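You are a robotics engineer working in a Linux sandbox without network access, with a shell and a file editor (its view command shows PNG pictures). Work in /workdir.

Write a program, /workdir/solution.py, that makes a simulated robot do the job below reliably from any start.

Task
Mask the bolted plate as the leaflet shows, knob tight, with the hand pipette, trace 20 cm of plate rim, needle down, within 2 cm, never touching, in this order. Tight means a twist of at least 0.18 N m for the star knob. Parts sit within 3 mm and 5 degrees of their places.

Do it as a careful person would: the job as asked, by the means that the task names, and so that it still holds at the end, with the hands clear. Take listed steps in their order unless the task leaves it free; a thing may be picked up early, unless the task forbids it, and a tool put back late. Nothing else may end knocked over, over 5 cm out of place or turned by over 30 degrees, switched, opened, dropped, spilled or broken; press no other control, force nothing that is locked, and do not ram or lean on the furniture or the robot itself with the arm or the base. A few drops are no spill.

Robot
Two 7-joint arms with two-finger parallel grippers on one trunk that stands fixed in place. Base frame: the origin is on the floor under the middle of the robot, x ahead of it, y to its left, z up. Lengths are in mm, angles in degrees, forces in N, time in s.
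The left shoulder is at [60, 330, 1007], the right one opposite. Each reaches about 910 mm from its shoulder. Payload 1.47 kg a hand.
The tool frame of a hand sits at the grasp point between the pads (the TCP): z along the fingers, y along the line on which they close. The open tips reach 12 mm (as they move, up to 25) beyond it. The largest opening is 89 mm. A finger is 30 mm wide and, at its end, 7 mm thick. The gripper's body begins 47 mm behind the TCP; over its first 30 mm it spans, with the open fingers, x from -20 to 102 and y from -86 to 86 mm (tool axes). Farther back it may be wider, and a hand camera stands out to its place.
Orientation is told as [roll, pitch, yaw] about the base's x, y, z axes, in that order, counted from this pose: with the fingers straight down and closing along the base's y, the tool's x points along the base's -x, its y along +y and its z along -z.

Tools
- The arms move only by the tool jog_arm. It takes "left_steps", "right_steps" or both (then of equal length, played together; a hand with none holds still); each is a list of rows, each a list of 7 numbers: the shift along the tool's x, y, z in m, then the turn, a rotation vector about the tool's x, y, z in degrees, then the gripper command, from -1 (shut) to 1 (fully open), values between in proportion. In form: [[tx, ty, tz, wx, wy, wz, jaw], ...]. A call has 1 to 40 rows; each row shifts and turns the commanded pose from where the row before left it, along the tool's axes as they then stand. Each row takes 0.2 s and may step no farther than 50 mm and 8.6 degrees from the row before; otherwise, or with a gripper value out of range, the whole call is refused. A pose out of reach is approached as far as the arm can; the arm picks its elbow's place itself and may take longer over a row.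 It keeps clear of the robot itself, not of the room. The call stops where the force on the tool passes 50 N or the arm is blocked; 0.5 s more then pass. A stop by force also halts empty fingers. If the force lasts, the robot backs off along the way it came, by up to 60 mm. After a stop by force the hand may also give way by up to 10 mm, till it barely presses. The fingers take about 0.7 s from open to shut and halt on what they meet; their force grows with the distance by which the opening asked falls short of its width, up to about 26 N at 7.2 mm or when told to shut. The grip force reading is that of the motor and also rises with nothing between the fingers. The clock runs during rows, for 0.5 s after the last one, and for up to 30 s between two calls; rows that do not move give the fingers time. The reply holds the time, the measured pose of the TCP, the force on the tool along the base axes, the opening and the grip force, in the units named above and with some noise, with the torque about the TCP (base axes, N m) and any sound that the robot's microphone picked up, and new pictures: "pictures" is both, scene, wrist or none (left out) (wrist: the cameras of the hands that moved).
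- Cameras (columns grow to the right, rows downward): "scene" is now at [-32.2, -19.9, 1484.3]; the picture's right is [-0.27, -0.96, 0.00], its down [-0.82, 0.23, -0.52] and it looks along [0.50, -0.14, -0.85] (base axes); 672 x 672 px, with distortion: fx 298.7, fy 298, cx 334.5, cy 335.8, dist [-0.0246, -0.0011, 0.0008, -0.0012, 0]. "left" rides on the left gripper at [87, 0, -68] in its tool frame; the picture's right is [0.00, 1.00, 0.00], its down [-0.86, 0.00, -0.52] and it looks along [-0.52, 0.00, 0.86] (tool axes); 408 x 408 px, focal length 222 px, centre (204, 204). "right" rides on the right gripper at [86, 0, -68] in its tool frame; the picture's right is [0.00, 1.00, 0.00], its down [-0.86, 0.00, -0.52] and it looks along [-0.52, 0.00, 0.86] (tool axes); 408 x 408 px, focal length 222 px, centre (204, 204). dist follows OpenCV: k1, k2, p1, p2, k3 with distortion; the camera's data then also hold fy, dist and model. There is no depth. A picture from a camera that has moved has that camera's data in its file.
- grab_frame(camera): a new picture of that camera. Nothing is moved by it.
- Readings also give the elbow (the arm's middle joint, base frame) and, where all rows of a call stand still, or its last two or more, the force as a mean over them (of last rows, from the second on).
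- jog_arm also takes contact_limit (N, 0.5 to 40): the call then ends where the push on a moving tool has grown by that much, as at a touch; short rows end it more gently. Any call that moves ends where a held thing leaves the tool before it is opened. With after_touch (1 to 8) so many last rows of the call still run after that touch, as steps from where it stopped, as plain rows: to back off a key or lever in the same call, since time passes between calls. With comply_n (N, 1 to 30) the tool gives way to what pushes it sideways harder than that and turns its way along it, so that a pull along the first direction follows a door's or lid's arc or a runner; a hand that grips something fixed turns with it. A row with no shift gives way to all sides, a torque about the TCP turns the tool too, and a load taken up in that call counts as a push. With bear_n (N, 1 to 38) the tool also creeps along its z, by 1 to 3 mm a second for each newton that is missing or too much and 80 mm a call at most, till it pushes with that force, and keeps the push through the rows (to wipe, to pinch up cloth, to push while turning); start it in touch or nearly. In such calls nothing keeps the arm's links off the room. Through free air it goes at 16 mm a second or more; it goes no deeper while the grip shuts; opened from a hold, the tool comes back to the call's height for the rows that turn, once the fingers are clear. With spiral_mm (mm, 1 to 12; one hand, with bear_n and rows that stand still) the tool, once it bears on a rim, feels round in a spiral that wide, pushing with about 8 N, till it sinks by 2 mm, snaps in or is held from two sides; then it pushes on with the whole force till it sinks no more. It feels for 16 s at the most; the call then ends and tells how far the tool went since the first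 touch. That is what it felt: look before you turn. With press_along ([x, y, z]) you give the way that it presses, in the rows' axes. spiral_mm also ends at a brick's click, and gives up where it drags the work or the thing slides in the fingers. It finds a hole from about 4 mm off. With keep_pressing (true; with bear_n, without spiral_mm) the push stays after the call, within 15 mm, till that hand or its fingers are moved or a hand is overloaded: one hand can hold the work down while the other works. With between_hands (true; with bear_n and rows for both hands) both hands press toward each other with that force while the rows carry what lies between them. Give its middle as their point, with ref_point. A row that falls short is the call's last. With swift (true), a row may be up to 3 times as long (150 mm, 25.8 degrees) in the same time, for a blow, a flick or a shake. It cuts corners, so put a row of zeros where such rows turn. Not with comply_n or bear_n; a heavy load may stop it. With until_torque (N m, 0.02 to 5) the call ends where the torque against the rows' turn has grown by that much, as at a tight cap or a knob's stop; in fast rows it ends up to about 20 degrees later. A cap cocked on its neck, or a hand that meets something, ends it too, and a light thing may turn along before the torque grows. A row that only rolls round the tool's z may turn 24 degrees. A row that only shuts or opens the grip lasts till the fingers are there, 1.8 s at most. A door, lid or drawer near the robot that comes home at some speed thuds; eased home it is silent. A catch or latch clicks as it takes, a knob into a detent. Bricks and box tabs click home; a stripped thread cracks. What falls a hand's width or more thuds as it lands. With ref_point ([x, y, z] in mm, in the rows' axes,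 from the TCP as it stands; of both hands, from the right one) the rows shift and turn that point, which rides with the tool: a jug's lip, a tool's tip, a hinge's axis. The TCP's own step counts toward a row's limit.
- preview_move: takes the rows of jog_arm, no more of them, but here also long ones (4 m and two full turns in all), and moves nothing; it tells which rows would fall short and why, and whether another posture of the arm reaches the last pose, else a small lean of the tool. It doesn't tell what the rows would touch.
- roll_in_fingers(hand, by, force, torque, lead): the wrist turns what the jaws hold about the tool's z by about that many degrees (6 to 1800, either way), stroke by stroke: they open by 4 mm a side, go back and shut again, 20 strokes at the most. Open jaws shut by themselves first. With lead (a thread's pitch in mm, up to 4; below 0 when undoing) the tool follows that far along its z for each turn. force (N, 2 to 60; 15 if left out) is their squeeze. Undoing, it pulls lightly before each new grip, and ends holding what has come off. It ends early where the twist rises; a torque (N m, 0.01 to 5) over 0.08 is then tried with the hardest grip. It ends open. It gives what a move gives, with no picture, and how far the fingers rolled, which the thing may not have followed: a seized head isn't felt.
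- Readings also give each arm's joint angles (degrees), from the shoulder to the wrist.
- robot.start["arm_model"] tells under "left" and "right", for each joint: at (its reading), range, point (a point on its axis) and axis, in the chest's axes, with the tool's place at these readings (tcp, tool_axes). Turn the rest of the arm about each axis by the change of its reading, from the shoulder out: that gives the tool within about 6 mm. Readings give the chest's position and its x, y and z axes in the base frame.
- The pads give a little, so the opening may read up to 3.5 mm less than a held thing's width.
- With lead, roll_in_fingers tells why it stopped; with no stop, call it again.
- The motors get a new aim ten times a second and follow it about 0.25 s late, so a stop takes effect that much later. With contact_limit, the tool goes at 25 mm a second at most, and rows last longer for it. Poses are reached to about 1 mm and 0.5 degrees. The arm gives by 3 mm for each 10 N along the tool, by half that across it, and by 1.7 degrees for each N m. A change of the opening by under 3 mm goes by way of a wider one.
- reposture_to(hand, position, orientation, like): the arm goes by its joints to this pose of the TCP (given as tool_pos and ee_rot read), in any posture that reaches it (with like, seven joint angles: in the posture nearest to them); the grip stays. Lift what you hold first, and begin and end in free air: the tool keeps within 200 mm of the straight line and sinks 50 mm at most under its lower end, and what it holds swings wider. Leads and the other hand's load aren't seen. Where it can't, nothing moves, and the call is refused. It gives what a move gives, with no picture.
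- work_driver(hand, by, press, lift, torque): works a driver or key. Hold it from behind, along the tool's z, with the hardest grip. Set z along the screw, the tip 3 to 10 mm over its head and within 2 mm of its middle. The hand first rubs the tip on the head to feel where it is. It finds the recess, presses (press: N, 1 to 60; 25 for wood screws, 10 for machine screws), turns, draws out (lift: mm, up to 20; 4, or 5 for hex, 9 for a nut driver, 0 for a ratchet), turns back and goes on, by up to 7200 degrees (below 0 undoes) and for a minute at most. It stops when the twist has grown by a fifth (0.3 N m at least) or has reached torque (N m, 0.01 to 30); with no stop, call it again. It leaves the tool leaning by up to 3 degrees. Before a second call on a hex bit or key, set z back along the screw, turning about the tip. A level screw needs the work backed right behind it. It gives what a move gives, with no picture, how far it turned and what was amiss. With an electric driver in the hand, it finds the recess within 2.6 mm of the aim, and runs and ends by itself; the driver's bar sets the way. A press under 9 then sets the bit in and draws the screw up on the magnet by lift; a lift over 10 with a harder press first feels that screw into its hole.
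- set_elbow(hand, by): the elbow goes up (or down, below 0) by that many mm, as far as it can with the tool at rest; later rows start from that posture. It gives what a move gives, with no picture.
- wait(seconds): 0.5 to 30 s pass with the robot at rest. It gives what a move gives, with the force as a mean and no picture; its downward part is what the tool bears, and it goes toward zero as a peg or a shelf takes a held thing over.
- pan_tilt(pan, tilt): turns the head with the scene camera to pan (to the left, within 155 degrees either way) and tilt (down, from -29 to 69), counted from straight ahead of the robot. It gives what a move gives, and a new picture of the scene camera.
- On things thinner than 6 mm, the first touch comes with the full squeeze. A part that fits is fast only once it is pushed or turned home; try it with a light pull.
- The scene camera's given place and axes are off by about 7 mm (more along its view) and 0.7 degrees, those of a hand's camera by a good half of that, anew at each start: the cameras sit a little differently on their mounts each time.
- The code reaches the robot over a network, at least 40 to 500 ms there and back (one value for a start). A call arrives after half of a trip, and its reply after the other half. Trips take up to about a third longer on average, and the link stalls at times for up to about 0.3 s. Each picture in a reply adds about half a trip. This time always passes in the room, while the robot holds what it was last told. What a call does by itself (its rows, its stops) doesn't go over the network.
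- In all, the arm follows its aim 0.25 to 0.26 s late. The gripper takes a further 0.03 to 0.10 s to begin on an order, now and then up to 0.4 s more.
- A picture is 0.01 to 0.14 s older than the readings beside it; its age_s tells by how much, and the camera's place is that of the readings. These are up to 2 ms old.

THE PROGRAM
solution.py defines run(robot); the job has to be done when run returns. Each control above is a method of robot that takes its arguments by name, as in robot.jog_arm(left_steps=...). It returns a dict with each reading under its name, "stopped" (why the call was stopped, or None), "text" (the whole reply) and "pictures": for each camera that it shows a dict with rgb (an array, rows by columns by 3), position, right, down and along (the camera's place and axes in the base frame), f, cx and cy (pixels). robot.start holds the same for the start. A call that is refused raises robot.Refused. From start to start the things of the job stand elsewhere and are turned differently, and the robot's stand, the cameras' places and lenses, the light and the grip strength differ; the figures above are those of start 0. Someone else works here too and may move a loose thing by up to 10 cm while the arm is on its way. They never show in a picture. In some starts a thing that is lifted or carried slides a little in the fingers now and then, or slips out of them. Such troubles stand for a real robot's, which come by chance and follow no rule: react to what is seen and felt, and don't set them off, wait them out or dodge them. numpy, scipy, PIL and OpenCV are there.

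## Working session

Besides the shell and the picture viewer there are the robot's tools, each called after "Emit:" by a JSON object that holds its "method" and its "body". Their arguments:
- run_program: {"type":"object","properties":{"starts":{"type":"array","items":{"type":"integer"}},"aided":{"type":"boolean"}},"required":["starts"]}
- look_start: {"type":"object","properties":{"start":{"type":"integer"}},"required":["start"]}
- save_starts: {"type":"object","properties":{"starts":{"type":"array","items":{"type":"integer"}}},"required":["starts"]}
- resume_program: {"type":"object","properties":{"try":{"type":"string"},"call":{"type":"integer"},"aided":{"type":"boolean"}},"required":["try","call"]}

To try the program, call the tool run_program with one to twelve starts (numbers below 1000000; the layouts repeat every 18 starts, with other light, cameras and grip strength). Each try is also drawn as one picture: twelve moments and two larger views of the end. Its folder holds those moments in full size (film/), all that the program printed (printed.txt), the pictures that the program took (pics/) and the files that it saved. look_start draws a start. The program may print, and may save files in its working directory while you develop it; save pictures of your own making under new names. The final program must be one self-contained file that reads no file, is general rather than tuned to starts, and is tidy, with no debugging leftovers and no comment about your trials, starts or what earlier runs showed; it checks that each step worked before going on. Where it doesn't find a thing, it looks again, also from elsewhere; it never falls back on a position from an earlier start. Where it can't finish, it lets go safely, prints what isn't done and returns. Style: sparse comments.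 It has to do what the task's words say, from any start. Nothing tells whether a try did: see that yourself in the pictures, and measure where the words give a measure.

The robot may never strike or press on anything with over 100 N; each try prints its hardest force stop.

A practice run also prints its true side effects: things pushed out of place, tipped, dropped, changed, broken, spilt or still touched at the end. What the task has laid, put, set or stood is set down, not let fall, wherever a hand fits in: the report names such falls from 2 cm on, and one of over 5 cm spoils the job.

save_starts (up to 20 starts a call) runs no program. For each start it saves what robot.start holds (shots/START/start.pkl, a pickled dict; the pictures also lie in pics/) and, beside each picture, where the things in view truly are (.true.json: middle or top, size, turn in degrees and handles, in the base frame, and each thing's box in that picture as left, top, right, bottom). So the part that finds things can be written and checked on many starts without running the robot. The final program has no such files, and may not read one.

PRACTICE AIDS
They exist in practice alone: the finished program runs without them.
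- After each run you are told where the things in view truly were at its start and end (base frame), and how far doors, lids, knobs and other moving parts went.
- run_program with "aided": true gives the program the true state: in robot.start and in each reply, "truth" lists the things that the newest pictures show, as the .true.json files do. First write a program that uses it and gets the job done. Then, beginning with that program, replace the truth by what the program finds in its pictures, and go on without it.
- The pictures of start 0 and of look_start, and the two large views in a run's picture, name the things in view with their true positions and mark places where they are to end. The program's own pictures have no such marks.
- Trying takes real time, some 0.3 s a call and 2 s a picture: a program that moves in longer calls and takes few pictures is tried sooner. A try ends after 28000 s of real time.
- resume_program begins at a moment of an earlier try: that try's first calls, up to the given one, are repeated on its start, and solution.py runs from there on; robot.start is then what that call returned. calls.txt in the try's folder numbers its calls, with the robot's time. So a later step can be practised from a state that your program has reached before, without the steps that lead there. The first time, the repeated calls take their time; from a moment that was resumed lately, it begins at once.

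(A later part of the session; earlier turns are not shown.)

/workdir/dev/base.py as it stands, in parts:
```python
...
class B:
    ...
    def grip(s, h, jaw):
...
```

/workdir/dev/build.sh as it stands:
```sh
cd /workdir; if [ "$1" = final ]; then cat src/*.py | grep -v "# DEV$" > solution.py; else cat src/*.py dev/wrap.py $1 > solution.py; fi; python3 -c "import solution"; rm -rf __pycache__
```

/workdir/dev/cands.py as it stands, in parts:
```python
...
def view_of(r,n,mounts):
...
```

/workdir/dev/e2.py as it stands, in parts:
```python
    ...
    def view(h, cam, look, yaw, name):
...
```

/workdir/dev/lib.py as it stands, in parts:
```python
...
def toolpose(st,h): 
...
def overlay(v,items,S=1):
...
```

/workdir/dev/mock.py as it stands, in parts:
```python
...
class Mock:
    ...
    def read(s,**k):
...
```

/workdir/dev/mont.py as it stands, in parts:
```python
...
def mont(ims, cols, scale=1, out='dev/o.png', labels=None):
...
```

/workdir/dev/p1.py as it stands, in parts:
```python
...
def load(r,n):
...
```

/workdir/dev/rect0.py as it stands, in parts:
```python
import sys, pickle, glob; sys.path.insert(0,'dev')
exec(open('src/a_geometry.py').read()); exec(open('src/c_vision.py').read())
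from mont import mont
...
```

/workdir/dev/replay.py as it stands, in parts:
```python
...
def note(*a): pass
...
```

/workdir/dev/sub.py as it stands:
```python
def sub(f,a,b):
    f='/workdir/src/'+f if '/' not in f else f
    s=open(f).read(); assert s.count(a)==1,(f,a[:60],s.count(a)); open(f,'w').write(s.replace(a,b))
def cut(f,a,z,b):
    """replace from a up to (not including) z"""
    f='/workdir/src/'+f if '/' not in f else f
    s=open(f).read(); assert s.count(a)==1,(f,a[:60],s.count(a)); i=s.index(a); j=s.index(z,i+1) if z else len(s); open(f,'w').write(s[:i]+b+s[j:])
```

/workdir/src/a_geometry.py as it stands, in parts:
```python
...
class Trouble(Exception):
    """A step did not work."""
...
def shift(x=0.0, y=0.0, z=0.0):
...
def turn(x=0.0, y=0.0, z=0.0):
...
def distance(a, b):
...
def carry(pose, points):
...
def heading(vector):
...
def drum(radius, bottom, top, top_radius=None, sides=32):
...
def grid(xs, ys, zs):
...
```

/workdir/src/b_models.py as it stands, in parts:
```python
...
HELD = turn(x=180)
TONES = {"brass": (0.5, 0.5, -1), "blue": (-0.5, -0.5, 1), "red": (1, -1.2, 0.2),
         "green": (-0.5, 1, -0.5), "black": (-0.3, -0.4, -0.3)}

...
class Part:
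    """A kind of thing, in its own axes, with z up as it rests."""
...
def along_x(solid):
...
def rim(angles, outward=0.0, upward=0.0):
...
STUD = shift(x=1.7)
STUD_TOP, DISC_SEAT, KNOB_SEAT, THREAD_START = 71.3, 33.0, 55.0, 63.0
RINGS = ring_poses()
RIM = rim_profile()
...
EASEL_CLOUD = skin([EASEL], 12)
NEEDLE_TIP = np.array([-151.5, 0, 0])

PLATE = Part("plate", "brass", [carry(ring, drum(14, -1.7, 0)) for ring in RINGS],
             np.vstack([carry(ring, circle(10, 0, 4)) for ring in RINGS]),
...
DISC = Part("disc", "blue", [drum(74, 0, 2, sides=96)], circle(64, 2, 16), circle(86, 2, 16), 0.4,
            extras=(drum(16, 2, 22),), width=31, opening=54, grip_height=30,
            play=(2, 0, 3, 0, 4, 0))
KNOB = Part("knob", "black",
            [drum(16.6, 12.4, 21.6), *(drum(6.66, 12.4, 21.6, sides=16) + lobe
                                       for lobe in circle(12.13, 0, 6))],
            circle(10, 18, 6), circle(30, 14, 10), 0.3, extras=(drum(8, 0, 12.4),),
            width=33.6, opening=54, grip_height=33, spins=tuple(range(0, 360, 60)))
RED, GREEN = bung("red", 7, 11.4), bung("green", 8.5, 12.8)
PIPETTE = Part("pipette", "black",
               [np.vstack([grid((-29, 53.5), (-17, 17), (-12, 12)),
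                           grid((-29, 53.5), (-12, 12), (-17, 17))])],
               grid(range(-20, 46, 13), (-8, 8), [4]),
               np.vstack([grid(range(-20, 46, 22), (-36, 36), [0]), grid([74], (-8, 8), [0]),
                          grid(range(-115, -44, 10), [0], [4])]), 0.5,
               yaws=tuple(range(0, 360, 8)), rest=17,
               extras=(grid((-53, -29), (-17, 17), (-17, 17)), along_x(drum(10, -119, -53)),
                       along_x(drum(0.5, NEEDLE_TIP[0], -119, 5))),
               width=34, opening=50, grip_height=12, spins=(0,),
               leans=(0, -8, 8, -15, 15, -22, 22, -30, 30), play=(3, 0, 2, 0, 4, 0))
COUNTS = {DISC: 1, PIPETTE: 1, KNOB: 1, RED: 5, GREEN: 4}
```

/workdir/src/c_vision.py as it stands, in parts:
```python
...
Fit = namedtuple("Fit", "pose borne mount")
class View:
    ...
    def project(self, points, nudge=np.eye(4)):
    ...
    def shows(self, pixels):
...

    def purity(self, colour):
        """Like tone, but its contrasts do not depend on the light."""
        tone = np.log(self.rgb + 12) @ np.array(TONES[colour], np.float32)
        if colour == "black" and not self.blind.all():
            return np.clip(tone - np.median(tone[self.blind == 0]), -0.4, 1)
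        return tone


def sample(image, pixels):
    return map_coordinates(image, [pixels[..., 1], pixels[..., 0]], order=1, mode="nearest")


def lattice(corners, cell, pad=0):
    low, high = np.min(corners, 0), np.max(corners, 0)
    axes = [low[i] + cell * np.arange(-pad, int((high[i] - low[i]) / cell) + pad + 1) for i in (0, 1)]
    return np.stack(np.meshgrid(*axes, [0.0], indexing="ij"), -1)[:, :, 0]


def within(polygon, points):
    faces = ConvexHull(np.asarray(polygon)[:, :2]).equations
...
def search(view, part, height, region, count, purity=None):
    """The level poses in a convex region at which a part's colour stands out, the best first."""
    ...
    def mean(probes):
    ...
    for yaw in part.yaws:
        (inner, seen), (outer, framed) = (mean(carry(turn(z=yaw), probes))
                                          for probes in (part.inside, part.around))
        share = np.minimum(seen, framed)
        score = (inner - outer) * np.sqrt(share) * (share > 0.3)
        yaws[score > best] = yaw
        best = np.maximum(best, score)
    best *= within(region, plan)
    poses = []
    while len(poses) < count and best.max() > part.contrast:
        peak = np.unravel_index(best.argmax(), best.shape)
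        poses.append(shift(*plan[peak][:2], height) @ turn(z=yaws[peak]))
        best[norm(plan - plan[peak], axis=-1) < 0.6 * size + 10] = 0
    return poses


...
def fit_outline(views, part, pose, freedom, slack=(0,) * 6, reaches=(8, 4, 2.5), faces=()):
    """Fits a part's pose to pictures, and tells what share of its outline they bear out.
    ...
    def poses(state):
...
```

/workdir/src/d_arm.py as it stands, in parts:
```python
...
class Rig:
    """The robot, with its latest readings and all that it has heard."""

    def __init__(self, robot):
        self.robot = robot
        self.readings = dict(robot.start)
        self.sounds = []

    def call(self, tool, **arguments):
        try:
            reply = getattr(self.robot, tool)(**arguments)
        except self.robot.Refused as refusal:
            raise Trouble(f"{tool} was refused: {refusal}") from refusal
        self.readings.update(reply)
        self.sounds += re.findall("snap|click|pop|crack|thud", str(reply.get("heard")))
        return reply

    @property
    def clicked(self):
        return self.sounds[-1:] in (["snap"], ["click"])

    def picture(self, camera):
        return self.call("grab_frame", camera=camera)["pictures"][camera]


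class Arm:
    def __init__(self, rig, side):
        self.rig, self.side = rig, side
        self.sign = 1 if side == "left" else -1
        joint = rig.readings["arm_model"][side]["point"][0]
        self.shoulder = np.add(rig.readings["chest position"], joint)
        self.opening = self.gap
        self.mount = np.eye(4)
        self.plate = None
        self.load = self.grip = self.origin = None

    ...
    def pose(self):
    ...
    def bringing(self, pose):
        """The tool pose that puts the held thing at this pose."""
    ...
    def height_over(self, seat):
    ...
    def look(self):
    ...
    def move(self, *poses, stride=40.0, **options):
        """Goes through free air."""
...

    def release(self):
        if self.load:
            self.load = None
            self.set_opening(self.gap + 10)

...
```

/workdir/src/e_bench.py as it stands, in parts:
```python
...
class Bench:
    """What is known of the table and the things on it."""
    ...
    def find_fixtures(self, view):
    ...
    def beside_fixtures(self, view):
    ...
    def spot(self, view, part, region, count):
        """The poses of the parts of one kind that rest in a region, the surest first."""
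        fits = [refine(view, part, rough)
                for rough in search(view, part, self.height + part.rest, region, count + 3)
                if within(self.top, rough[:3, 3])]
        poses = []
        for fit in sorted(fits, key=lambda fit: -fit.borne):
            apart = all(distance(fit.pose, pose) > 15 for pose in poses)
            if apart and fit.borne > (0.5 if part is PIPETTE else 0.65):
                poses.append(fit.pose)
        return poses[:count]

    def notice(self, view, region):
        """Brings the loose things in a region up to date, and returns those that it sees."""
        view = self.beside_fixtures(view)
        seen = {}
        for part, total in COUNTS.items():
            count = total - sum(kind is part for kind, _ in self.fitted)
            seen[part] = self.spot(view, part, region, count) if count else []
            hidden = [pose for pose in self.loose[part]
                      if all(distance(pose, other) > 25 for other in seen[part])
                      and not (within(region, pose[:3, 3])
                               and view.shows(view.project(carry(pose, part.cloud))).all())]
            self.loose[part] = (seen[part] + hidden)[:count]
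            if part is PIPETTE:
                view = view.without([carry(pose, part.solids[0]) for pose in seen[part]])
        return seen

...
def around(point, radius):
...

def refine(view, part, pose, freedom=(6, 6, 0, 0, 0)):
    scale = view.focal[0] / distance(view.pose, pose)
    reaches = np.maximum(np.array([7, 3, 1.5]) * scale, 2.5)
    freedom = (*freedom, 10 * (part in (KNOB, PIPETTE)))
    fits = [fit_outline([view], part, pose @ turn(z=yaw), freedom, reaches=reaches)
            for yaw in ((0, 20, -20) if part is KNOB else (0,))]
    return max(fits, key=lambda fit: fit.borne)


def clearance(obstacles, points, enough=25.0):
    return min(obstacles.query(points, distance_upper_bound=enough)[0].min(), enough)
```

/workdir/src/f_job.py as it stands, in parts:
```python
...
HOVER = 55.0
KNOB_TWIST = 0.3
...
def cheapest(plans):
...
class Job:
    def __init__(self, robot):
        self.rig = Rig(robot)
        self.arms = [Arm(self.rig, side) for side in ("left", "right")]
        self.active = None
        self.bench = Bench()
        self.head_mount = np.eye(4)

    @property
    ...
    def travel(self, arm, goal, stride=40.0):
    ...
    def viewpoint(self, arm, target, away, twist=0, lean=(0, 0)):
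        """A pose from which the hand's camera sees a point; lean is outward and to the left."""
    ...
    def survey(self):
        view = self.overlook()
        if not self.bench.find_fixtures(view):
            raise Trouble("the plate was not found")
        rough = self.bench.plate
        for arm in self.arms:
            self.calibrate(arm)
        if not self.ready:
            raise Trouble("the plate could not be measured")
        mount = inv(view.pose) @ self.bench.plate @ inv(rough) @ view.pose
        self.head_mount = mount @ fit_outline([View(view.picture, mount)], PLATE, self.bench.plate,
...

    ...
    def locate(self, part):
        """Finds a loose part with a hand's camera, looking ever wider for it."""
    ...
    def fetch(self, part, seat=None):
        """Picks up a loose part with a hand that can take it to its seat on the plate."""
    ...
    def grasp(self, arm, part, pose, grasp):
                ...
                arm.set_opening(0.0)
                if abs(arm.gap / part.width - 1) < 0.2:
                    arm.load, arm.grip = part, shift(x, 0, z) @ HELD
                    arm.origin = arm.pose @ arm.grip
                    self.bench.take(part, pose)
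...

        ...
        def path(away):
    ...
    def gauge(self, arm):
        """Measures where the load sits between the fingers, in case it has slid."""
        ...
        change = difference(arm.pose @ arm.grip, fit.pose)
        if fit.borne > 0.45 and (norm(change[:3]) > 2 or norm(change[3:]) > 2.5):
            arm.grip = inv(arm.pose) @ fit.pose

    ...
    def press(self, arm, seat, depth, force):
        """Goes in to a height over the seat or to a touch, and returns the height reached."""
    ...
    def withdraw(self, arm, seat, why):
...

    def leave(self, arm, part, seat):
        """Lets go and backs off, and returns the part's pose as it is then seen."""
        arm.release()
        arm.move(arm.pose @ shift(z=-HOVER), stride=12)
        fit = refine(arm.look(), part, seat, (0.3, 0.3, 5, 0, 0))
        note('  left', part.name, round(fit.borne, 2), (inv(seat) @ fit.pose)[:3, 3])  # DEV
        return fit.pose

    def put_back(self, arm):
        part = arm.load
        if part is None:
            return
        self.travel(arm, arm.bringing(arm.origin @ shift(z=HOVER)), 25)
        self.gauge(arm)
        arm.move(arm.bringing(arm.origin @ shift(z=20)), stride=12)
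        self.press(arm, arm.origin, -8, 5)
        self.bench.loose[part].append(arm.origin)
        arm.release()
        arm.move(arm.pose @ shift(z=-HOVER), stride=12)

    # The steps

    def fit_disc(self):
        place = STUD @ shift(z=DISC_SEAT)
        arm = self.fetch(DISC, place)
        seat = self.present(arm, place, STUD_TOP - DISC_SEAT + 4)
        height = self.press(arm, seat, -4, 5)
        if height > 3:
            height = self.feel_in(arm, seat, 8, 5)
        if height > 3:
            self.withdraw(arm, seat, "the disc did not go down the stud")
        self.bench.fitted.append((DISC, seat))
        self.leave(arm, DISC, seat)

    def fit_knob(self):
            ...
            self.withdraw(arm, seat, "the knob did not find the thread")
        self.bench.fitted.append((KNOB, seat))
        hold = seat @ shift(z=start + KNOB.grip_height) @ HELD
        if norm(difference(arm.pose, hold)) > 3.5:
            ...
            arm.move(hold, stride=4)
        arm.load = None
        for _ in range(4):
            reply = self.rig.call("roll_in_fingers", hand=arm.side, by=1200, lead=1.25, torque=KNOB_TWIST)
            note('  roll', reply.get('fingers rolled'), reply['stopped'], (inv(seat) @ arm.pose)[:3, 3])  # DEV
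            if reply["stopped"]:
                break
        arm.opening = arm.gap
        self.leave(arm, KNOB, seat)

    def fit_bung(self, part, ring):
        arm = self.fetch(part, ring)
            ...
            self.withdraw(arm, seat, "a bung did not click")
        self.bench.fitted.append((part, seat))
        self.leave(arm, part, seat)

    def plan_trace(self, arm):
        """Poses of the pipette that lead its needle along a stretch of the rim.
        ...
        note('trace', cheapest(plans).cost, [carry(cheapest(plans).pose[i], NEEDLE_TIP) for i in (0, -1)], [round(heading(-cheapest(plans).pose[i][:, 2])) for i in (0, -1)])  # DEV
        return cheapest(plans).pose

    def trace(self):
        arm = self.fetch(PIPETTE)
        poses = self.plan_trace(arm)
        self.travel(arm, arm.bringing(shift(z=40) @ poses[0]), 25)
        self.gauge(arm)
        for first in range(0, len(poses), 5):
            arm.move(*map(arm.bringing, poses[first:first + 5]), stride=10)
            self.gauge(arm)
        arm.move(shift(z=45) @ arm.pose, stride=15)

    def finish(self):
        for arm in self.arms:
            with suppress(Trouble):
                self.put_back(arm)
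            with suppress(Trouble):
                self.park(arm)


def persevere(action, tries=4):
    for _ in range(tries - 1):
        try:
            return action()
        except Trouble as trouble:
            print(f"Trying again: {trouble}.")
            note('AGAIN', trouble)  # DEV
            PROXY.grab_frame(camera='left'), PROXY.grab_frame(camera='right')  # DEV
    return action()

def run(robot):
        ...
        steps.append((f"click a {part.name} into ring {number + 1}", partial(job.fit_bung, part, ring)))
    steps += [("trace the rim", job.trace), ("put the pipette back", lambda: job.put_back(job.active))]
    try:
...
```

```bash
cd /workdir && cp -r src /tmp/src_before13 && python3 - <<'EOF'
import sys; sys.path.insert(0,'dev')
from sub import *
cut('b_models.py','PIPETTE = Part(','COUNTS =','''PIPETTE = Part("pipette", "black",
               [np.vstack([grid((-26.5, 53.5), (-y, y), (-z, z))
                           for y, z in ((17, 12), (15.4, 15.4), (12, 17))])],
               grid(range(-20, 46, 13), (-8, 8), [4]),
               np.vstack([grid(range(-20, 46, 22), (-36, 36), [0]), grid([74], (-8, 8), [0]), CONE]),
               0.5, yaws=tuple(range(0, 360, 8)), rest=17,
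               extras=(grid((-53, -26.5), (-17, 17), (-17, 17)), along_x(drum(10, -119, -53)),
                       along_x(drum(0.5, NEEDLE_TIP[0], -119, 5))),
               width=34, opening=50, grip_height=12, spins=(0,),
               leans=(0, -8, 8, -15, 15, -22, 22, -30, 30),
               faces=(grid((-26.5, 53.5), (-15, 15), (16.9, 17)),), play=(2, 0, 1, 0, 2, 0))
''')
sub('b_models.py','NEEDLE_TIP = np.array([-151.5, 0, 0])\n','''NEEDLE_TIP = np.array([-151.5, 0, 0])
CONE, BESIDE_CONE = grid(range(-115, -44, 10), [0], [4]), grid(range(-115, -60, 8), (-26, 26), [-10])
''')
cut('c_vision.py','    def purity(self','\n\ndef sample','''    def purity(self, colour):
        """Like tone, but its contrasts do not depend on the light."""
        if colour != "black" or self.blind.all():
            return np.log(self.rgb + 12) @ np.array(TONES[colour], np.float32)
        darkness = -np.log(self.rgb.max(-1) + 12)
        return np.clip(darkness - np.median(darkness[self.blind == 0]), -0.4, 1)

    def share(self, pose, points):
        return self.shows(self.project(carry(pose, points))).mean()

    def contrast(self, colour, pose, inside, around):
        """How much more of a colour some points show than others; 0 if either are mostly hidden."""
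        if min(self.share(pose, inside), self.share(pose, around)) < 0.4:
            return 0.0
        purity = self.purity(colour)
        inner, outer = (np.median(sample(purity, pixels[self.shows(pixels)]))
                        for pixels in (self.project(carry(pose, points)) for points in (inside, around)))
        return inner - outer
''')
cut('e_bench.py','        poses = []\n        for fit in sorted','        return poses[:count]','''        poses = []
        for fit in sorted(fits, key=lambda fit: -fit.borne):
            if credible(view, part, fit) and all(distance(fit.pose, pose) > 15 for pose in poses):
                poses.append(fit.pose)
''')
sub('e_bench.py','''                      and not (within(region, pose[:3, 3])
                               and view.shows(view.project(carry(pose, part.cloud))).all())]''','''                      and not (within(region, pose[:3, 3]) and view.share(pose, part.cloud) > 0.9)]''')
cut('e_bench.py','def refine(','def clearance','''def refine(view, part, pose, freedom=(6, 6, 0, 0, 0)):
    scale = view.focal[0] / distance(view.pose, pose)
    reaches = np.maximum(np.array([7, 3, 1.5]) * scale, 2.5)
    freedom = (*freedom, 10 * (part in (KNOB, PIPETTE)))
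    nudges = {KNOB: (turn(z=20), turn(z=-20)), PIPETTE: (shift(x=9), shift(x=-9))}.get(part, ())
    fits = [fit_outline([view], part, pose @ nudge, freedom, reaches=reaches)
            for nudge in (np.eye(4), *nudges)]
    return max(fits, key=lambda fit: fit.borne)


def credible(view, part, fit):
    if part is PIPETTE and view.contrast("black", fit.pose, BESIDE_CONE, CONE) < 0.2:
        return False
    return (fit.borne > (0.5 if part is PIPETTE else 0.65) and view.share(fit.pose, part.inside) > 0.7
            and view.contrast(part.colour, fit.pose, part.inside, part.around) > part.contrast)


''')
EOF
cat > dev/c3.py <<'EOF'
exec(open('/workdir/dev/cands.py').read().split("if __name__")[0])
def one(x):
    r,(P,L,top,mounts),C=x; B=Bench(); B.plate,B.leaflet,B.top=P,L,top; out=[]
    for n in sorted({c['n'] for c in C})[::int(sys.argv[1])] if len(sys.argv)>1 else sorted({c['n'] for c in C}):
        v,h,d=view_of(r,n,mounts); w=B.beside_fixtures(v); reg=B.top if h=='scene' else around(toolpose(d['st'],h)[:3,3],200)
        for part in COUNTS:
            if h!='scene' and part not in (PIPETTE,KNOB): continue
            ts=[t for t in d['truth'] or [] if part.name.split()[-1] in t['name'] and t['centre'][2]<770 and (part.name[-4:]!='bung' or (t['size'][0]<24.5)==(part is RED))]
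            mid=dict(disc=[0,0,11],knob=[0,0,11.5],bung=[0,0,6],pipette=[-48.5,0,0])[part.name.split()[-1]]
            got=B.spot(w,part,reg,COUNTS[part])
            for p in got:
                e=[p[:3,:3].T@(carry(p,mid)-t['centre']) for t in ts]; e=min(e,key=norm) if e else np.full(3,999)
                out.append((r,n,h,part.name,'got',e,w.contrast(part.colour,p,part.inside,part.around)))
            for t in ts:
                if not any(norm(carry(p,mid)-t['centre'])<20 for p in got) and within(reg,np.array(t['centre'])):
                    out.append((r,n,h,part.name,'miss',w.share(shift(*t['centre'])@turn(z=t['yaw']+90)@shift(*-np.array(mid)),part.cloud),0))
    return out
from multiprocessing import Pool
O=sum(Pool(2).map(one,pickle.load(open('/tmp/cands.pkl','rb'))),[])
np.set_printoptions(precision=2)
for p in COUNTS:
    for sc in (True,False):
        o=[x for x in O if x[3]==p.name and (x[2]=='scene')==sc]; g=[x for x in o if x[4]=='got']; real=[x for x in g if norm(x[5])<20]
        if o: print(p.name,'scene' if sc else 'hand','real',len(real),'worst err',np.sort([norm(x[5]) for x in real])[-4:],'contrast',np.sort([x[6] for x in real])[:3],'fake',[(x[0][5:],x[1],round(x[6],2)) for x in g if norm(x[5])>=20],'miss',[(x[0][5:],x[1],round(x[5],2)) for x in o if x[4]=='miss' and x[5]>.6])
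EOF
time python3 dev/c3.py
```

```text
disc scene real 13 worst err [4.02 4.3  5.55 6.18] contrast [0.62 0.62 0.7 ] fake [] miss [('012_start12', 0, np.float64(0.8))]
pipette scene real 8 worst err [3.17 3.88 4.78 5.63] contrast [0.51 0.59 0.74] fake [] miss [('011_start3', 0, np.float64(1.0)), ('012_start10', 0, np.float64(1.0)), ('012_start13', 0, np.float64(0.61)), ('012_start6', 0, np.float64(0.78)), ('012_start9', 0, np.float64(1.0))]
pipette hand real 42 worst err [1.67 1.69 2.05 2.37] contrast [0.65 0.69 0.7 ] fake [] miss [('011_start2', 14, np.float64(0.7)), ('011_start5', 14, np.float64(1.0)), ('011_start5', 15, np.float64(0.64)), ('012_start10', 64, np.float64(0.65)), ('012_start7', 21, np.float64(1.0)), ('012_start9', 17, np.float64(0.69))]
knob scene real 12 worst err [3.95 4.35 4.38 4.53] contrast [0.52 0.52 0.57] fake [] miss [('012_start13', 0, np.float64(1.0)), ('012_start6', 0, np.float64(1.0))]
knob hand real 30 worst err [1.88 1.91 1.95 5.54] contrast [0.51 0.52 0.53] fake [] miss [('012_start10', 15, np.float64(1.0))]
red bung scene real 70 worst err [5.98 6.14 6.25 6.53] contrast [0.96 0.96 0.97] fake [] miss []
green bung scene real 56 worst err [5.24 5.28 5.58 5.63] contrast [0.56 0.57 0.58] fake [] miss []
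real	5m15.371s
user	8m57.757s
sys	0m1.254s
```

```bash
cd /workdir && cat > dev/c4.py <<'EOF'
exec(open('/workdir/dev/cands.py').read().split("if __name__")[0])
R={x[0][5:]:x for x in pickle.load(open('/tmp/cands.pkl','rb'))}; ims=[]
np.set_printoptions(precision=2)
for name,n,part in eval(sys.argv[1]):
    r,(P,L,top,mounts),C=R[name]; B=Bench(); B.plate,B.leaflet,B.top=P,L,top
    v,h,d=view_of(r,n,mounts); w=B.beside_fixtures(v); reg=B.top if h=='scene' else around(toolpose(d['st'],h)[:3,3],200)
    t=[t for t in d['truth'] if part.name in t['name']][0]; it=[]
    print(name,n,part.name,'true',t['centre'])
    for rough in search(w,part,B.height+part.rest,reg,4):
        f=refine(w,part,rough); it.append((part,f.pose))
        print('   ',f.pose[:2,3],round(heading(f.pose[:,0])),'borne',round(f.borne,2),'share',round(w.share(f.pose,part.inside),2),'contrast',round(w.contrast('black',f.pose,part.inside,part.around),2),'cone',round(w.contrast('black',f.pose,BESIDE_CONE,CONE),2),within(B.top,rough[:3,3]))
    c=w.project(np.array(t['centre'])).round().astype(int).clip(70,len(w.rgb)-71); im=overlay(w,it,3); ims.append(im[(c[1]-70)*3:(c[1]+70)*3,(c[0]-70)*3:(c[0]+70)*3])
mont(ims,3)
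EOF
python3 dev/c4.py "[('011_start5',14,PIPETTE),('012_start7',21,PIPETTE),('012_start10',15,KNOB),('011_start3',0,PIPETTE),('012_start10',0,PIPETTE),('012_start9',0,PIPETTE)]"; cat dev/mont.py
```

```text
011_start5 14 pipette true [348.0, -462.0, 757.0]
    [ 398.14 -464.09] 18 borne 0.41 share 1.0 contrast 0.49 cone -0.74 True
012_start7 21 pipette true [459.0, -509.0, 757.0]
    [ 508.18 -506.27] -3 borne 0.4 share 1.0 contrast 0.82 cone 0.21 True
    [ 421.   -582.22] 96 borne 0.25 share 1.0 contrast 0.55 cone -0.01 True
012_start10 15 knob true [383.0, -547.0, 752.0]
    [ 383.96 -546.62] -28 borne 0.46 share 1.0 contrast 0.54 cone -0.03 True
    [ 365.71 -476.59] -6 borne 0.37 share 1.0 contrast 0.42 cone 0.3 True
    [ 430.5 -492.2] -8 borne 0.31 share 1.0 contrast 0.69 cone -0.74 True
    [ 399.92 -488.33] -4 borne 0.25 share 1.0 contrast 0.23 cone -0.59 True
011_start3 0 pipette true [658.0, -402.0, 757.0]
    [ 702.81 -387.8 ] 11 borne 0.76 share 1.0 contrast 0.45 cone 0.37 True
    [ 484.49 -562.19] 133 borne 0.25 share 1.0 contrast 0.7 cone -0.0 True
    [430.5  119.57] -148 borne 0.41 share 0.92 contrast 0.55 cone 0.01 True
012_start10 0 pipette true [340.0, -478.0, 757.0]
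    [ 389.06 -483.08] -7 borne 0.78 share 1.0 contrast 0.45 cone 0.44 True
    [ 325.91 -444.51] -8 borne 0.44 share 1.0 contrast 0.81 cone 0.02 True
    [ 382.45 -563.58] 101 borne 0.29 share 1.0 contrast 0.73 cone -0.01 True
012_start9 0 pipette true [487.0, -480.0, 757.0]
    [ 529.67 -500.77] -26 borne 0.74 share 1.0 contrast 0.49 cone 0.56 True
    [ 287.32 -461.31] -28 borne 0.37 share 1.0 contrast 0.23 cone 0.01 True
import sys, pickle, glob, numpy as np, cv2
from PIL import Image
def load(f):
    if f.endswith('.pkl'): return pickle.load(open(f,'rb'))['pic']['rgb']
    return np.array(Image.open(f).convert('RGB'))
def mont(ims, cols, scale=1, out='dev/o.png', labels=None):
    ims=[cv2.resize(np.ascontiguousarray(i),None,fx=scale,fy=scale,interpolation=cv2.INTER_CUBIC if scale>1 else cv2.INTER_AREA) for i in ims]
    h=max(i.shape[0] for i in ims); w=max(i.shape[1] for i in ims)
    W=np.zeros((h*((len(ims)+cols-1)//cols),w*cols,3),np.uint8)
    for k,i in enumerate(ims):
        if labels: cv2.putText(i,str(labels[k]),(3,14),0,0.5,(255,255,0),1)
        W[k//cols*h:k//cols*h+i.shape[0],k%cols*w:k%cols*w+i.shape[1]]=i
    Image.fromarray(W).save(out)
if __name__=='__main__':
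    cols=int(sys.argv[1]); sc=float(sys.argv[2]); r=sys.argv[3]=='r'
    fs=sys.argv[4:]
    mont([load(f)[::-1,::-1] if r else load(f) for f in fs],cols,sc,labels=[f.split('/')[-1][:-4] for f in fs])
```

View /workdir/dev/o.png

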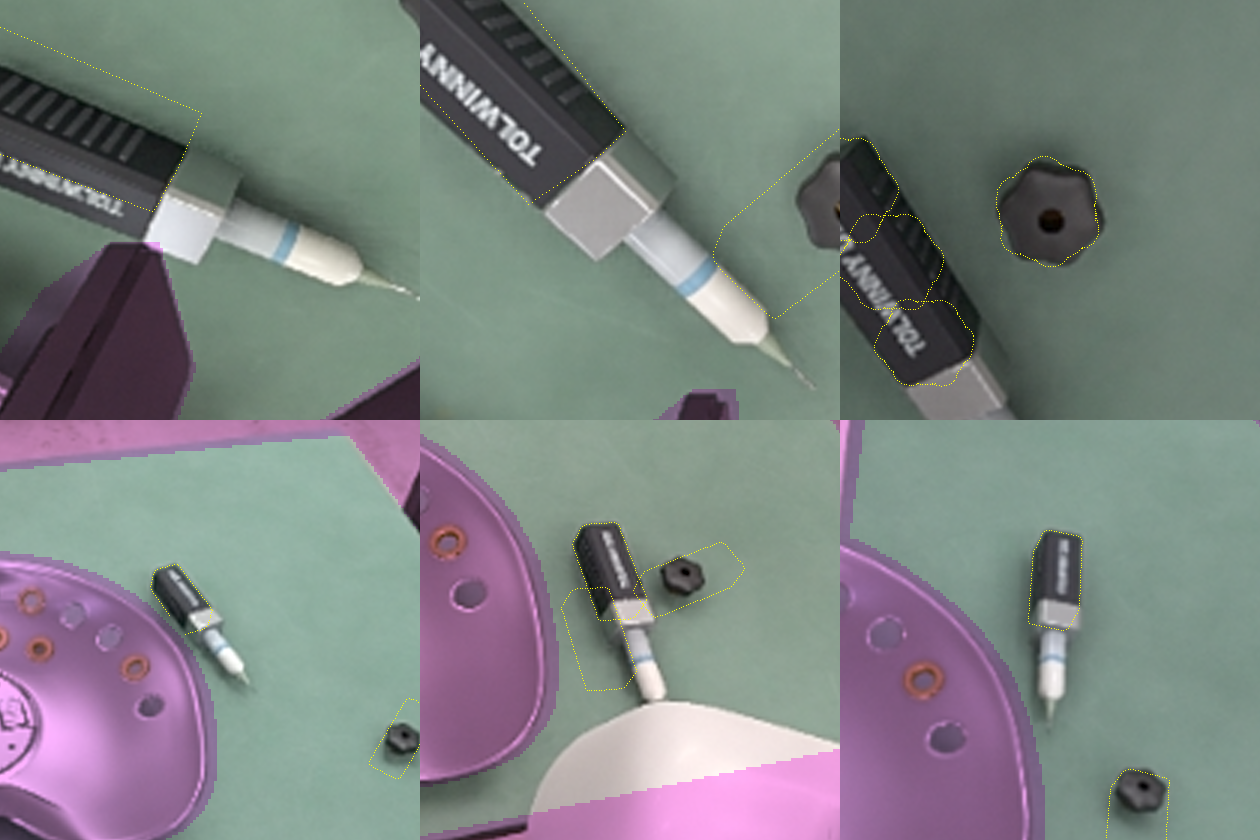

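```bash
cd /workdir && python3 - <<'EOF'
import sys; sys.path.insert(0,'dev')
from sub import *
sub('b_models.py','"black": (-0.3, -0.4, -0.3)','"black": (-0.1, -0.8, -0.1)')
sub('b_models.py','grid(range(-20, 46, 13), (-8, 8), [4]),','grid(range(-20, 46, 13), (-12, 12), (-12, 12)),')
sub('b_models.py','0.5, yaws=tuple(range(0, 360, 8))','0.4, yaws=tuple(range(0, 360, 8))')
sub('c_vision.py','-0.4, 1)','-0.4, 0.7)')
sub('e_bench.py','part.around) > part.contrast)','part.around) > 0.7 * part.contrast)')
EOF
cat > dev/c5.py <<'EOF'
exec(open('/workdir/dev/cands.py').read().split("if __name__")[0])
if len(sys.argv)>1: exec(sys.argv[1])
def one(x):
    r,(P,L,top,mounts),C=x; B=Bench(); B.plate,B.leaflet,B.top=P,L,top; out=[]
    for n in sorted({c['n'] for c in C if norm(c['err'])<40}|{0}):
        v,h,d=view_of(r,n,mounts); w=B.beside_fixtures(v); reg=B.top if h=='scene' else around(toolpose(d['st'],h)[:3,3],200)
        for part in (PIPETTE,KNOB):
            ts=[t for t in d['truth'] or [] if part.name in t['name'] and t['centre'][2]<770]
            if not ts: continue
            t=ts[0]; mid=np.array(dict(knob=[0,0,11.5],pipette=[-48.5,0,0])[part.name]); T=shift(*t['centre'])@turn(z=t['yaw']+90)@shift(*-mid)
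            if w.share(T,part.cloud)<.6 or not within(reg,np.array(t['centre'])): continue
            fits=[refine(w,part,rough) for rough in search(w,part,B.height+part.rest,reg,4) if norm(carry(rough,mid)-t['centre'])<30]
            f=max(fits,key=lambda f:f.borne) if fits else Fit(T@shift(99),0,0)
            out.append((r[5:],n,h=='scene',part.name,f.borne,credible(w,part,f),norm(carry(f.pose,mid)-t['centre']),w.share(T,part.cloud)))
    return out
from multiprocessing import Pool
O=sum(Pool(2).map(one,pickle.load(open('/tmp/cands.pkl','rb'))),[])
np.set_printoptions(precision=2)
for p in ('pipette','knob'):
    for sc in (True,False):
        o=[x for x in O if x[3]==p and x[2]==sc]; ok=[x for x in o if x[5]]
        print(p,sc,len(ok),'borne',np.sort([x[4] for x in ok])[:4],'err',np.sort([x[6] for x in ok])[-3:],'miss',[(x[0],x[1],*np.round([x[4],x[6],x[7]],2).tolist()) for x in o if not x[5]])
EOF
time python3 dev/c5.py
```

```text
pipette True 11 borne [0.72 0.72 0.74 0.74] err [4.09 4.97 5.72] miss [('012_start13', 0, 0.96, 3.41, 0.61), ('012_start6', 0, 0.0, 99.0, 0.78)]
pipette False 44 borne [0.68 0.69 0.73 0.74] err [2.04 2.39 8.43] miss [('011_start2', 14, 0.66, 1.81, 0.7), ('011_start5', 15, 0.88, 2.74, 0.64), ('012_start10', 64, 0.63, 5.22, 0.65), ('012_start9', 17, 0.91, 2.14, 0.69)]
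knob True 12 borne [0.69 0.86 0.94 0.95] err [4.38 4.41 4.52] miss [('012_start13', 0, 0.28, 26.55, 1.0), ('012_start6', 0, 0.21, 30.55, 1.0)]
knob False 30 borne [0.91 0.92 0.93 0.93] err [1.91 1.94 5.55] miss [('012_start10', 16, 0.34, 6.18, 1.0)]
real	0m33.690s
user	1m0.757s
sys	0m0.611s
```

```bash
cd /workdir && python3 dev/c4.py "[('012_start10',16,KNOB),('012_start13',0,KNOB),('012_start6',0,KNOB)]" && python3 - <<'EOF'
import sys; sys.path.insert(0,'/workdir/dev')
from PIL import Image
im=Image.open('/workdir/dev/o.png'); print(im.size)
EOF
```

```text
012_start10 16 knob true [383.0, -547.0, 752.0]
    [ 379.01 -551.51] -17 borne 0.34 share 1.0 contrast 0.46 cone -0.07 True
    [ 465.35 -381.58] -11 borne 0.8 share 0.5 contrast 0.0 cone -0.25 True
012_start13 0 knob true [249.0, -452.0, 752.0]
    [ 275.38 -449.6 ] 34 borne 0.28 share 1.0 contrast 0.06 cone 0.0 True
    [ 408.17 -434.28] -2 borne 0.51 share 0.67 contrast 0.45 cone 0.0 True
    [ 389.73 -458.57] -17 borne 0.35 share 1.0 contrast 0.4 cone 0.02 True
    [ 531.94 -400.54] -23 borne 0.72 share 0.17 contrast 0.0 cone 0.0 True
012_start6 0 knob true [245.0, -436.0, 752.0]
    [338.36 185.9 ] 21 borne 0.38 share 1.0 contrast 0.33 cone 0.26 True
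    [ 275.53 -436.15] -23 borne 0.21 share 1.0 contrast 0.04 cone 0.0 True
    [ 562.89 -483.81] 25 borne 0.59 share 1.0 contrast 0.53 cone 0.01 True
    [ 520.25 -465.59] -21 borne 0.47 share 1.0 contrast 0.39 cone 0.6 True
(1260, 420)
```

View /workdir/dev/o.png

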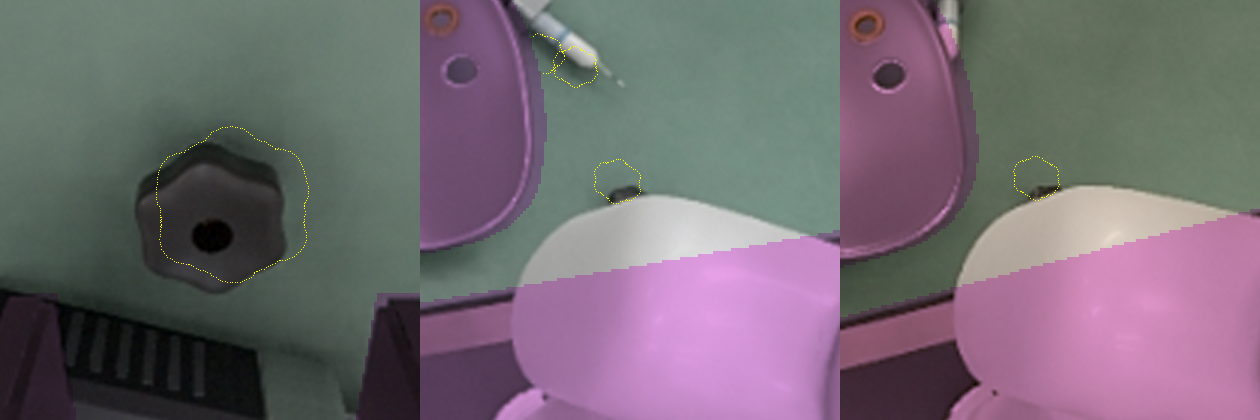

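```bash
cd /workdir && python3 - <<'EOF'
import sys; sys.path.insert(0,'dev')
from sub import *
cut('e_bench.py','    nudges = {KNOB','\n\ndef credible','''    offsets = [(0, 0), (8, 0), (-8, 0), (0, 7), (0, -7)][:5 if part.colour == "black" else 1]
    fits = []
    for offset, yaw in itertools.product(offsets, (0, 20, -20) if part is KNOB else (0,)):
        guess = pose @ shift(*offset) @ turn(z=yaw)
        fits.append(fit_outline([view], part, guess, freedom, reaches=reaches))
        if fits[-1].borne > 0.85:
            break
    return max(fits, key=lambda fit: fit.borne)
''')
EOF
time python3 dev/c5.py; grep -h "roll" runs/012_*/log.txt | cut -c1-150 | grep -v roll_in | head -20; grep -h " left [dkrg]" runs/012_*/log.txt runs/011_*/log.txt | awk '{print $3, $(NF>8?5:4)}' | head -3
```

```text
pipette True 11 borne [0.72 0.72 0.74 0.74] err [3.83 4.82 5.33] miss [('012_start13', 0, 0.96, 3.41, 0.61), ('012_start6', 0, 0.0, 99.0, 0.78)]
pipette False 43 borne [0.7  0.74 0.74 0.78] err [1.75 2.04 2.38] miss [('011_start2', 14, 0.66, 1.81, 0.7), ('011_start5', 15, 0.88, 2.74, 0.64), ('012_start10', 60, 0.31, 21.46, 0.92), ('012_start10', 64, 0.93, 2.38, 0.65), ('012_start9', 17, 0.91, 2.14, 0.69)]
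knob True 12 borne [0.7  0.86 0.87 0.91] err [4.29 4.41 4.52] miss [('012_start13', 0, 0.3, 9.78, 1.0), ('012_start6', 0, 0.41, 4.72, 1.0)]
knob False 31 borne [0.86 0.88 0.89 0.91] err [1.89 1.94 5.55] miss []
[19]   roll 1060.0 None [-0.3  0.4 36.9]
[19]   roll 890.0 None [-0.7  0.2 33.8]
[19]   roll 233.0 the twist at the wrist rose to the torque asked for [-0.9  0.4 33.4]
[19]   roll 1060.0 None [-0.7  0.7 37.5]
[19]   roll 890.0 None [-0.1  1.  34.6]
[19]   roll 234.0 the twist at the wrist rose to the torque asked for [-0.4  0.8 33.5]
[21]   roll 1060.0 None [-1.1  0.3 36.1]
[21]   roll 890.0 None [-0.4  1.  32.5]
[21]   roll 233.0 the twist at the wrist rose to the torque asked for [-1.4  0.5 31.9]
[21]   roll 1060.0 None [ 0.   0.1 36.1]
[21]   roll 890.0 None [ 0.2 -0.6 32.5]
[21]   roll 234.0 the twist at the wrist rose to the torque asked for [ 0.2 -0.2 32.1]
[22]   roll 1060.0 None [-0.4 -0.  37.3]
[22]   roll 900.0 None [ 0.6  0.7 33.9]
[22]   roll 223.0 the twist at the wrist rose to the torque asked for [-0.3  0.  32.9]
[25]   roll 1050.0 None [-1.3 -0.2 38.6]
[25]   roll 900.0 None [-1.4 -0.2 35.7]
[25]   roll 234.0 the twist at the wrist rose to the torque asked for [-1.5 -0.6 34. ]
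[19]   roll 1050.0 None [ 0.   0.4 37.9]
[19]   roll 900.0 None [-0.1  0.9 34.7]
disc 0.99
knob 0.96
red bung
real	0m34.208s
user	1m4.024s
sys	0m0.511s
```

```bash
cd /workdir && python3 - <<'EOF'
import sys; sys.path.insert(0,'dev')
from sub import *
J='f_job.py'
sub('d_arm.py','self.load = self.grip = self.origin = None','self.load = self.grip = None')
sub(J,'''        self.active = None
        self.bench = Bench()
        self.head_mount = np.eye(4)
''','''        self.active = self.arms[1]
        self.bench = Bench()
        self.origins = {}
        self.head_mount = np.eye(4)
        self.glances = itertools.cycle([(-45, 52), (15, 52), (-15, 40)])
''')
sub(J,'''        if not self.bench.find_fixtures(view):
''','''        if not self.bench.find_fixtures(view):
            pan, tilt = next(self.glances)
            self.rig.call("pan_tilt", pan=pan, tilt=tilt)
''')
sub(J,'arm.origin = arm.pose @ arm.grip','self.origins.setdefault(part, arm.pose @ arm.grip)')
sub(J,'if fit.borne > 0.45 and (norm','if fit.borne > 0.4 and (norm')
cut(J,'    def leave(self','    # The steps','''    def leave(self, arm, part, seat):
        """Lets go, backs off, and makes sure that the part sits in its place."""
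        arm.release()
        arm.move(arm.pose @ shift(z=-HOVER), stride=12)
        stations = (self.viewpoint(arm, seat[:3, 3], 110, twist) for twist in (-70, 0, 70))
        for station in itertools.chain([None], stations):
            if station is not None:
                self.travel(arm, station)
            fit = refine(arm.look(), part, seat, (0.3, 0.3, 5, 0, 0))
            note('  left', part.name, round(fit.borne, 2), (inv(seat) @ fit.pose)[:3, 3])  # DEV
            if fit.borne > 0.5 and distance(fit.pose, seat) < 3.5 and not self.rig.popped:
                self.bench.fitted.append((part, seat))
                return
        raise Trouble(f"the {part.name} does not sit in its place")

    def put_back(self, arm):
        part = arm.load
        if part is None:
            return
        origin = self.origins[part]
        self.travel(arm, arm.bringing(origin @ shift(z=HOVER)), 25)
        self.gauge(arm)
        arm.move(arm.bringing(origin @ shift(z=20)), stride=12)
        self.press(arm, origin, -8, 5)
        self.bench.loose[part].append(origin)
        arm.release()
        arm.move(arm.pose @ shift(z=-HOVER), stride=12)

''')
sub('d_arm.py','''    def picture(self''','''    @property
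    def popped(self):
        return self.sounds[-1:] == ["pop"]

    def picture(self''')
sub(J,'''        self.bench.fitted.append((DISC, seat))
''','')
sub(J,'''        self.bench.fitted.append((KNOB, seat))
''','')
sub(J,'''        self.bench.fitted.append((part, seat))
        self.leave(arm, part, seat)''','''        self.leave(arm, part, seat)''')
cut(J,'''        arm.load = None
        for _ in range(4):''','    def fit_bung','''        arm.load = None
        stopped = arm.roll(1200, lead=THREAD_PITCH, torque=KNOB_TWIST)
        if "torque" not in stopped or arm.height_over(seat) > 4 + KNOB.grip_height - arm.grip[2, 3]:
            arm.roll(-1200, lead=-THREAD_PITCH)
            if arm.gap < KNOB.width + 3:
                arm.take_hold(KNOB, shift(z=KNOB.grip_height) @ HELD)
            self.withdraw(arm, seat, "the knob did not run home")
        self.leave(arm, KNOB, seat)

''')
sub(J,'''        arm.load = None
        stopped = arm.roll(1200, lead=THREAD_PITCH, torque=KNOB_TWIST)
        if "torque" not in stopped or arm.height_over(seat) > 4 + KNOB.grip_height - arm.grip[2, 3]:
            arm.roll(-1200, lead=-THREAD_PITCH)
            if arm.gap < KNOB.width + 3:
                arm.take_hold(KNOB, shift(z=KNOB.grip_height) @ HELD)
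''','''        arm.load, arm.grip = None, shift(z=KNOB.grip_height) @ HELD
        stopped = arm.roll(1200, lead=THREAD_PITCH, torque=KNOB_TWIST)
        if "torque" not in stopped or arm.height_over(seat) > 4:
            arm.roll(-1200, lead=-THREAD_PITCH)
            if arm.holds(KNOB):
                arm.load, arm.opening = KNOB, 0.0
''')
sub(J,'if abs(arm.gap / part.width - 1) < 0.2:','if arm.holds(part):')
sub('d_arm.py','''    def release(self):''','''    def holds(self, part):
        return abs(self.gap / part.width - 1) < 0.2

    def roll(self, by, **options):
        """Turns what is between the fingers on its thread, and tells why it stopped, if it did."""
        for _ in range(4):
            stopped = self.rig.call("roll_in_fingers", hand=self.side, by=by, **options)["stopped"]
            note('  roll', self.rig.readings.get('fingers rolled'), stopped, self.pose[:3, 3], self.gap)  # DEV
            if stopped:
                break
        self.opening = self.gap
        return stopped or ""

    def release(self):''')
sub('b_models.py','STUD_TOP, DISC_SEAT, KNOB_SEAT, THREAD_START = 71.3, 33.0, 55.0, 63.0\n','STUD_TOP, DISC_SEAT, KNOB_SEAT = 71.3, 33.0, 55.0\nTHREAD_START, THREAD_PITCH = 63.0, 1.25\n')
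cut(J,'    def trace(self):','    def finish','''    def trace(self):
        arm = self.fetch(PIPETTE)
        poses = self.plan_trace(arm)
        edge = carry(arm.plate, rim(np.arange(0, 360, 0.5)))
        self.travel(arm, arm.bringing(shift(z=40) @ poses[0]), 25)
        self.gauge(arm)
        farthest = 0.0
        for first in range(0, len(poses), 5):
            arm.move(*map(arm.bringing, poses[first:first + 5]), stride=10)
            self.gauge(arm)
            farthest = max(farthest, norm(edge - carry(arm.pose @ arm.grip, NEEDLE_TIP), axis=1).min())
        arm.move(shift(z=45) @ arm.pose, stride=15)
        note('traced', farthest)  # DEV
        if farthest > 17:
            raise Trouble("the needle strayed from the rim")

    def return_pipette(self):
        arm = self.fetch(PIPETTE)
        self.put_back(arm)
        fit = refine(arm.look(), PIPETTE, self.origins[PIPETTE])
        note('  left pipette', round(fit.borne, 2), (inv(self.origins[PIPETTE]) @ fit.pose)[:3, 3])  # DEV
        if fit.borne < 0.4:
            self.locate(PIPETTE)
            if distance(self.bench.loose[PIPETTE][0], self.origins[PIPETTE]) > 25:
                raise Trouble("the pipette is not back in its place")

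''')
sub(J,'lambda: job.put_back(job.active)','job.return_pipette')
sub(J,'''        return cheapest(plans).pose

    def trace''','''        cost, _, poses = cheapest(plans)
        if cost == np.inf:
            self.put_back(arm)
            raise Trouble("the rim is out of reach")
        return poses

    def trace''')
s=open('dev/sum.py').read().replace("left (disc|knob|\\w+ bung) ","left (disc|knob|pipette|\\w+ bung) ").replace("trace |","traced|"); open('dev/sum.py','w').write(s)
EOF
grep -n "origin" src/*.py | cut -c1-110; time python3 dev/mock.py 8; python3 dev/sum.py 2>/dev/null; grep -E "AGAIN|left |traced|roll " /tmp/mock8/log.txt | cut -c1-120 | tail -8
```

```text
src/b_models.py:20:    rest: float = 0.0       # height of the origin over the table
src/f_job.py:33:        self.origins = {}
src/f_job.py:224:                    self.origins.setdefault(part, arm.pose @ arm.grip)
src/f_job.py:305:        origin = self.origins[part]
src/f_job.py:306:        self.travel(arm, arm.bringing(origin @ shift(z=HOVER)), 25)
src/f_job.py:308:        arm.move(arm.bringing(origin @ shift(z=20)), stride=12)
src/f_job.py:309:        self.press(arm, origin, -8, 5)
src/f_job.py:310:        self.bench.loose[part].append(origin)
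src/f_job.py:412:        fit = refine(arm.look(), PIPETTE, self.origins[PIPETTE])
src/f_job.py:413:        note('  left pipette', round(fit.borne, 2), (inv(self.origins[PIPETTE]) @ fit.pose)[:
src/f_job.py:416:            if distance(self.bench.loose[PIPETTE][0], self.origins[PIPETTE]) > 25:
cpu 107 sim 434.6 pics 69
8 lowest clearance 17.5
[36]   left red bung 0.98 [0.3 0.1 0.9]
[40]   left red bung 0.98 [0.3 0.  0.8]
[44]   left green bung 0.97 [ 0.5 -0.   1.1]
[48]   left green bung 0.97 [0.5 0.  1.2]
[52]   left green bung 0.97 [0.5 0.1 1.3]
[56]   left green bung 0.97 [0.5 0.1 1.1]
[67] traced 11.050599731238389
[69]   left pipette 0.98 [-0.1  0.1  0. ]
real	1m46.479s
user	1m47.763s
sys	0m0.316s
```

```bash
cd /workdir && bash dev/build.sh
```

```text
(no output)
```

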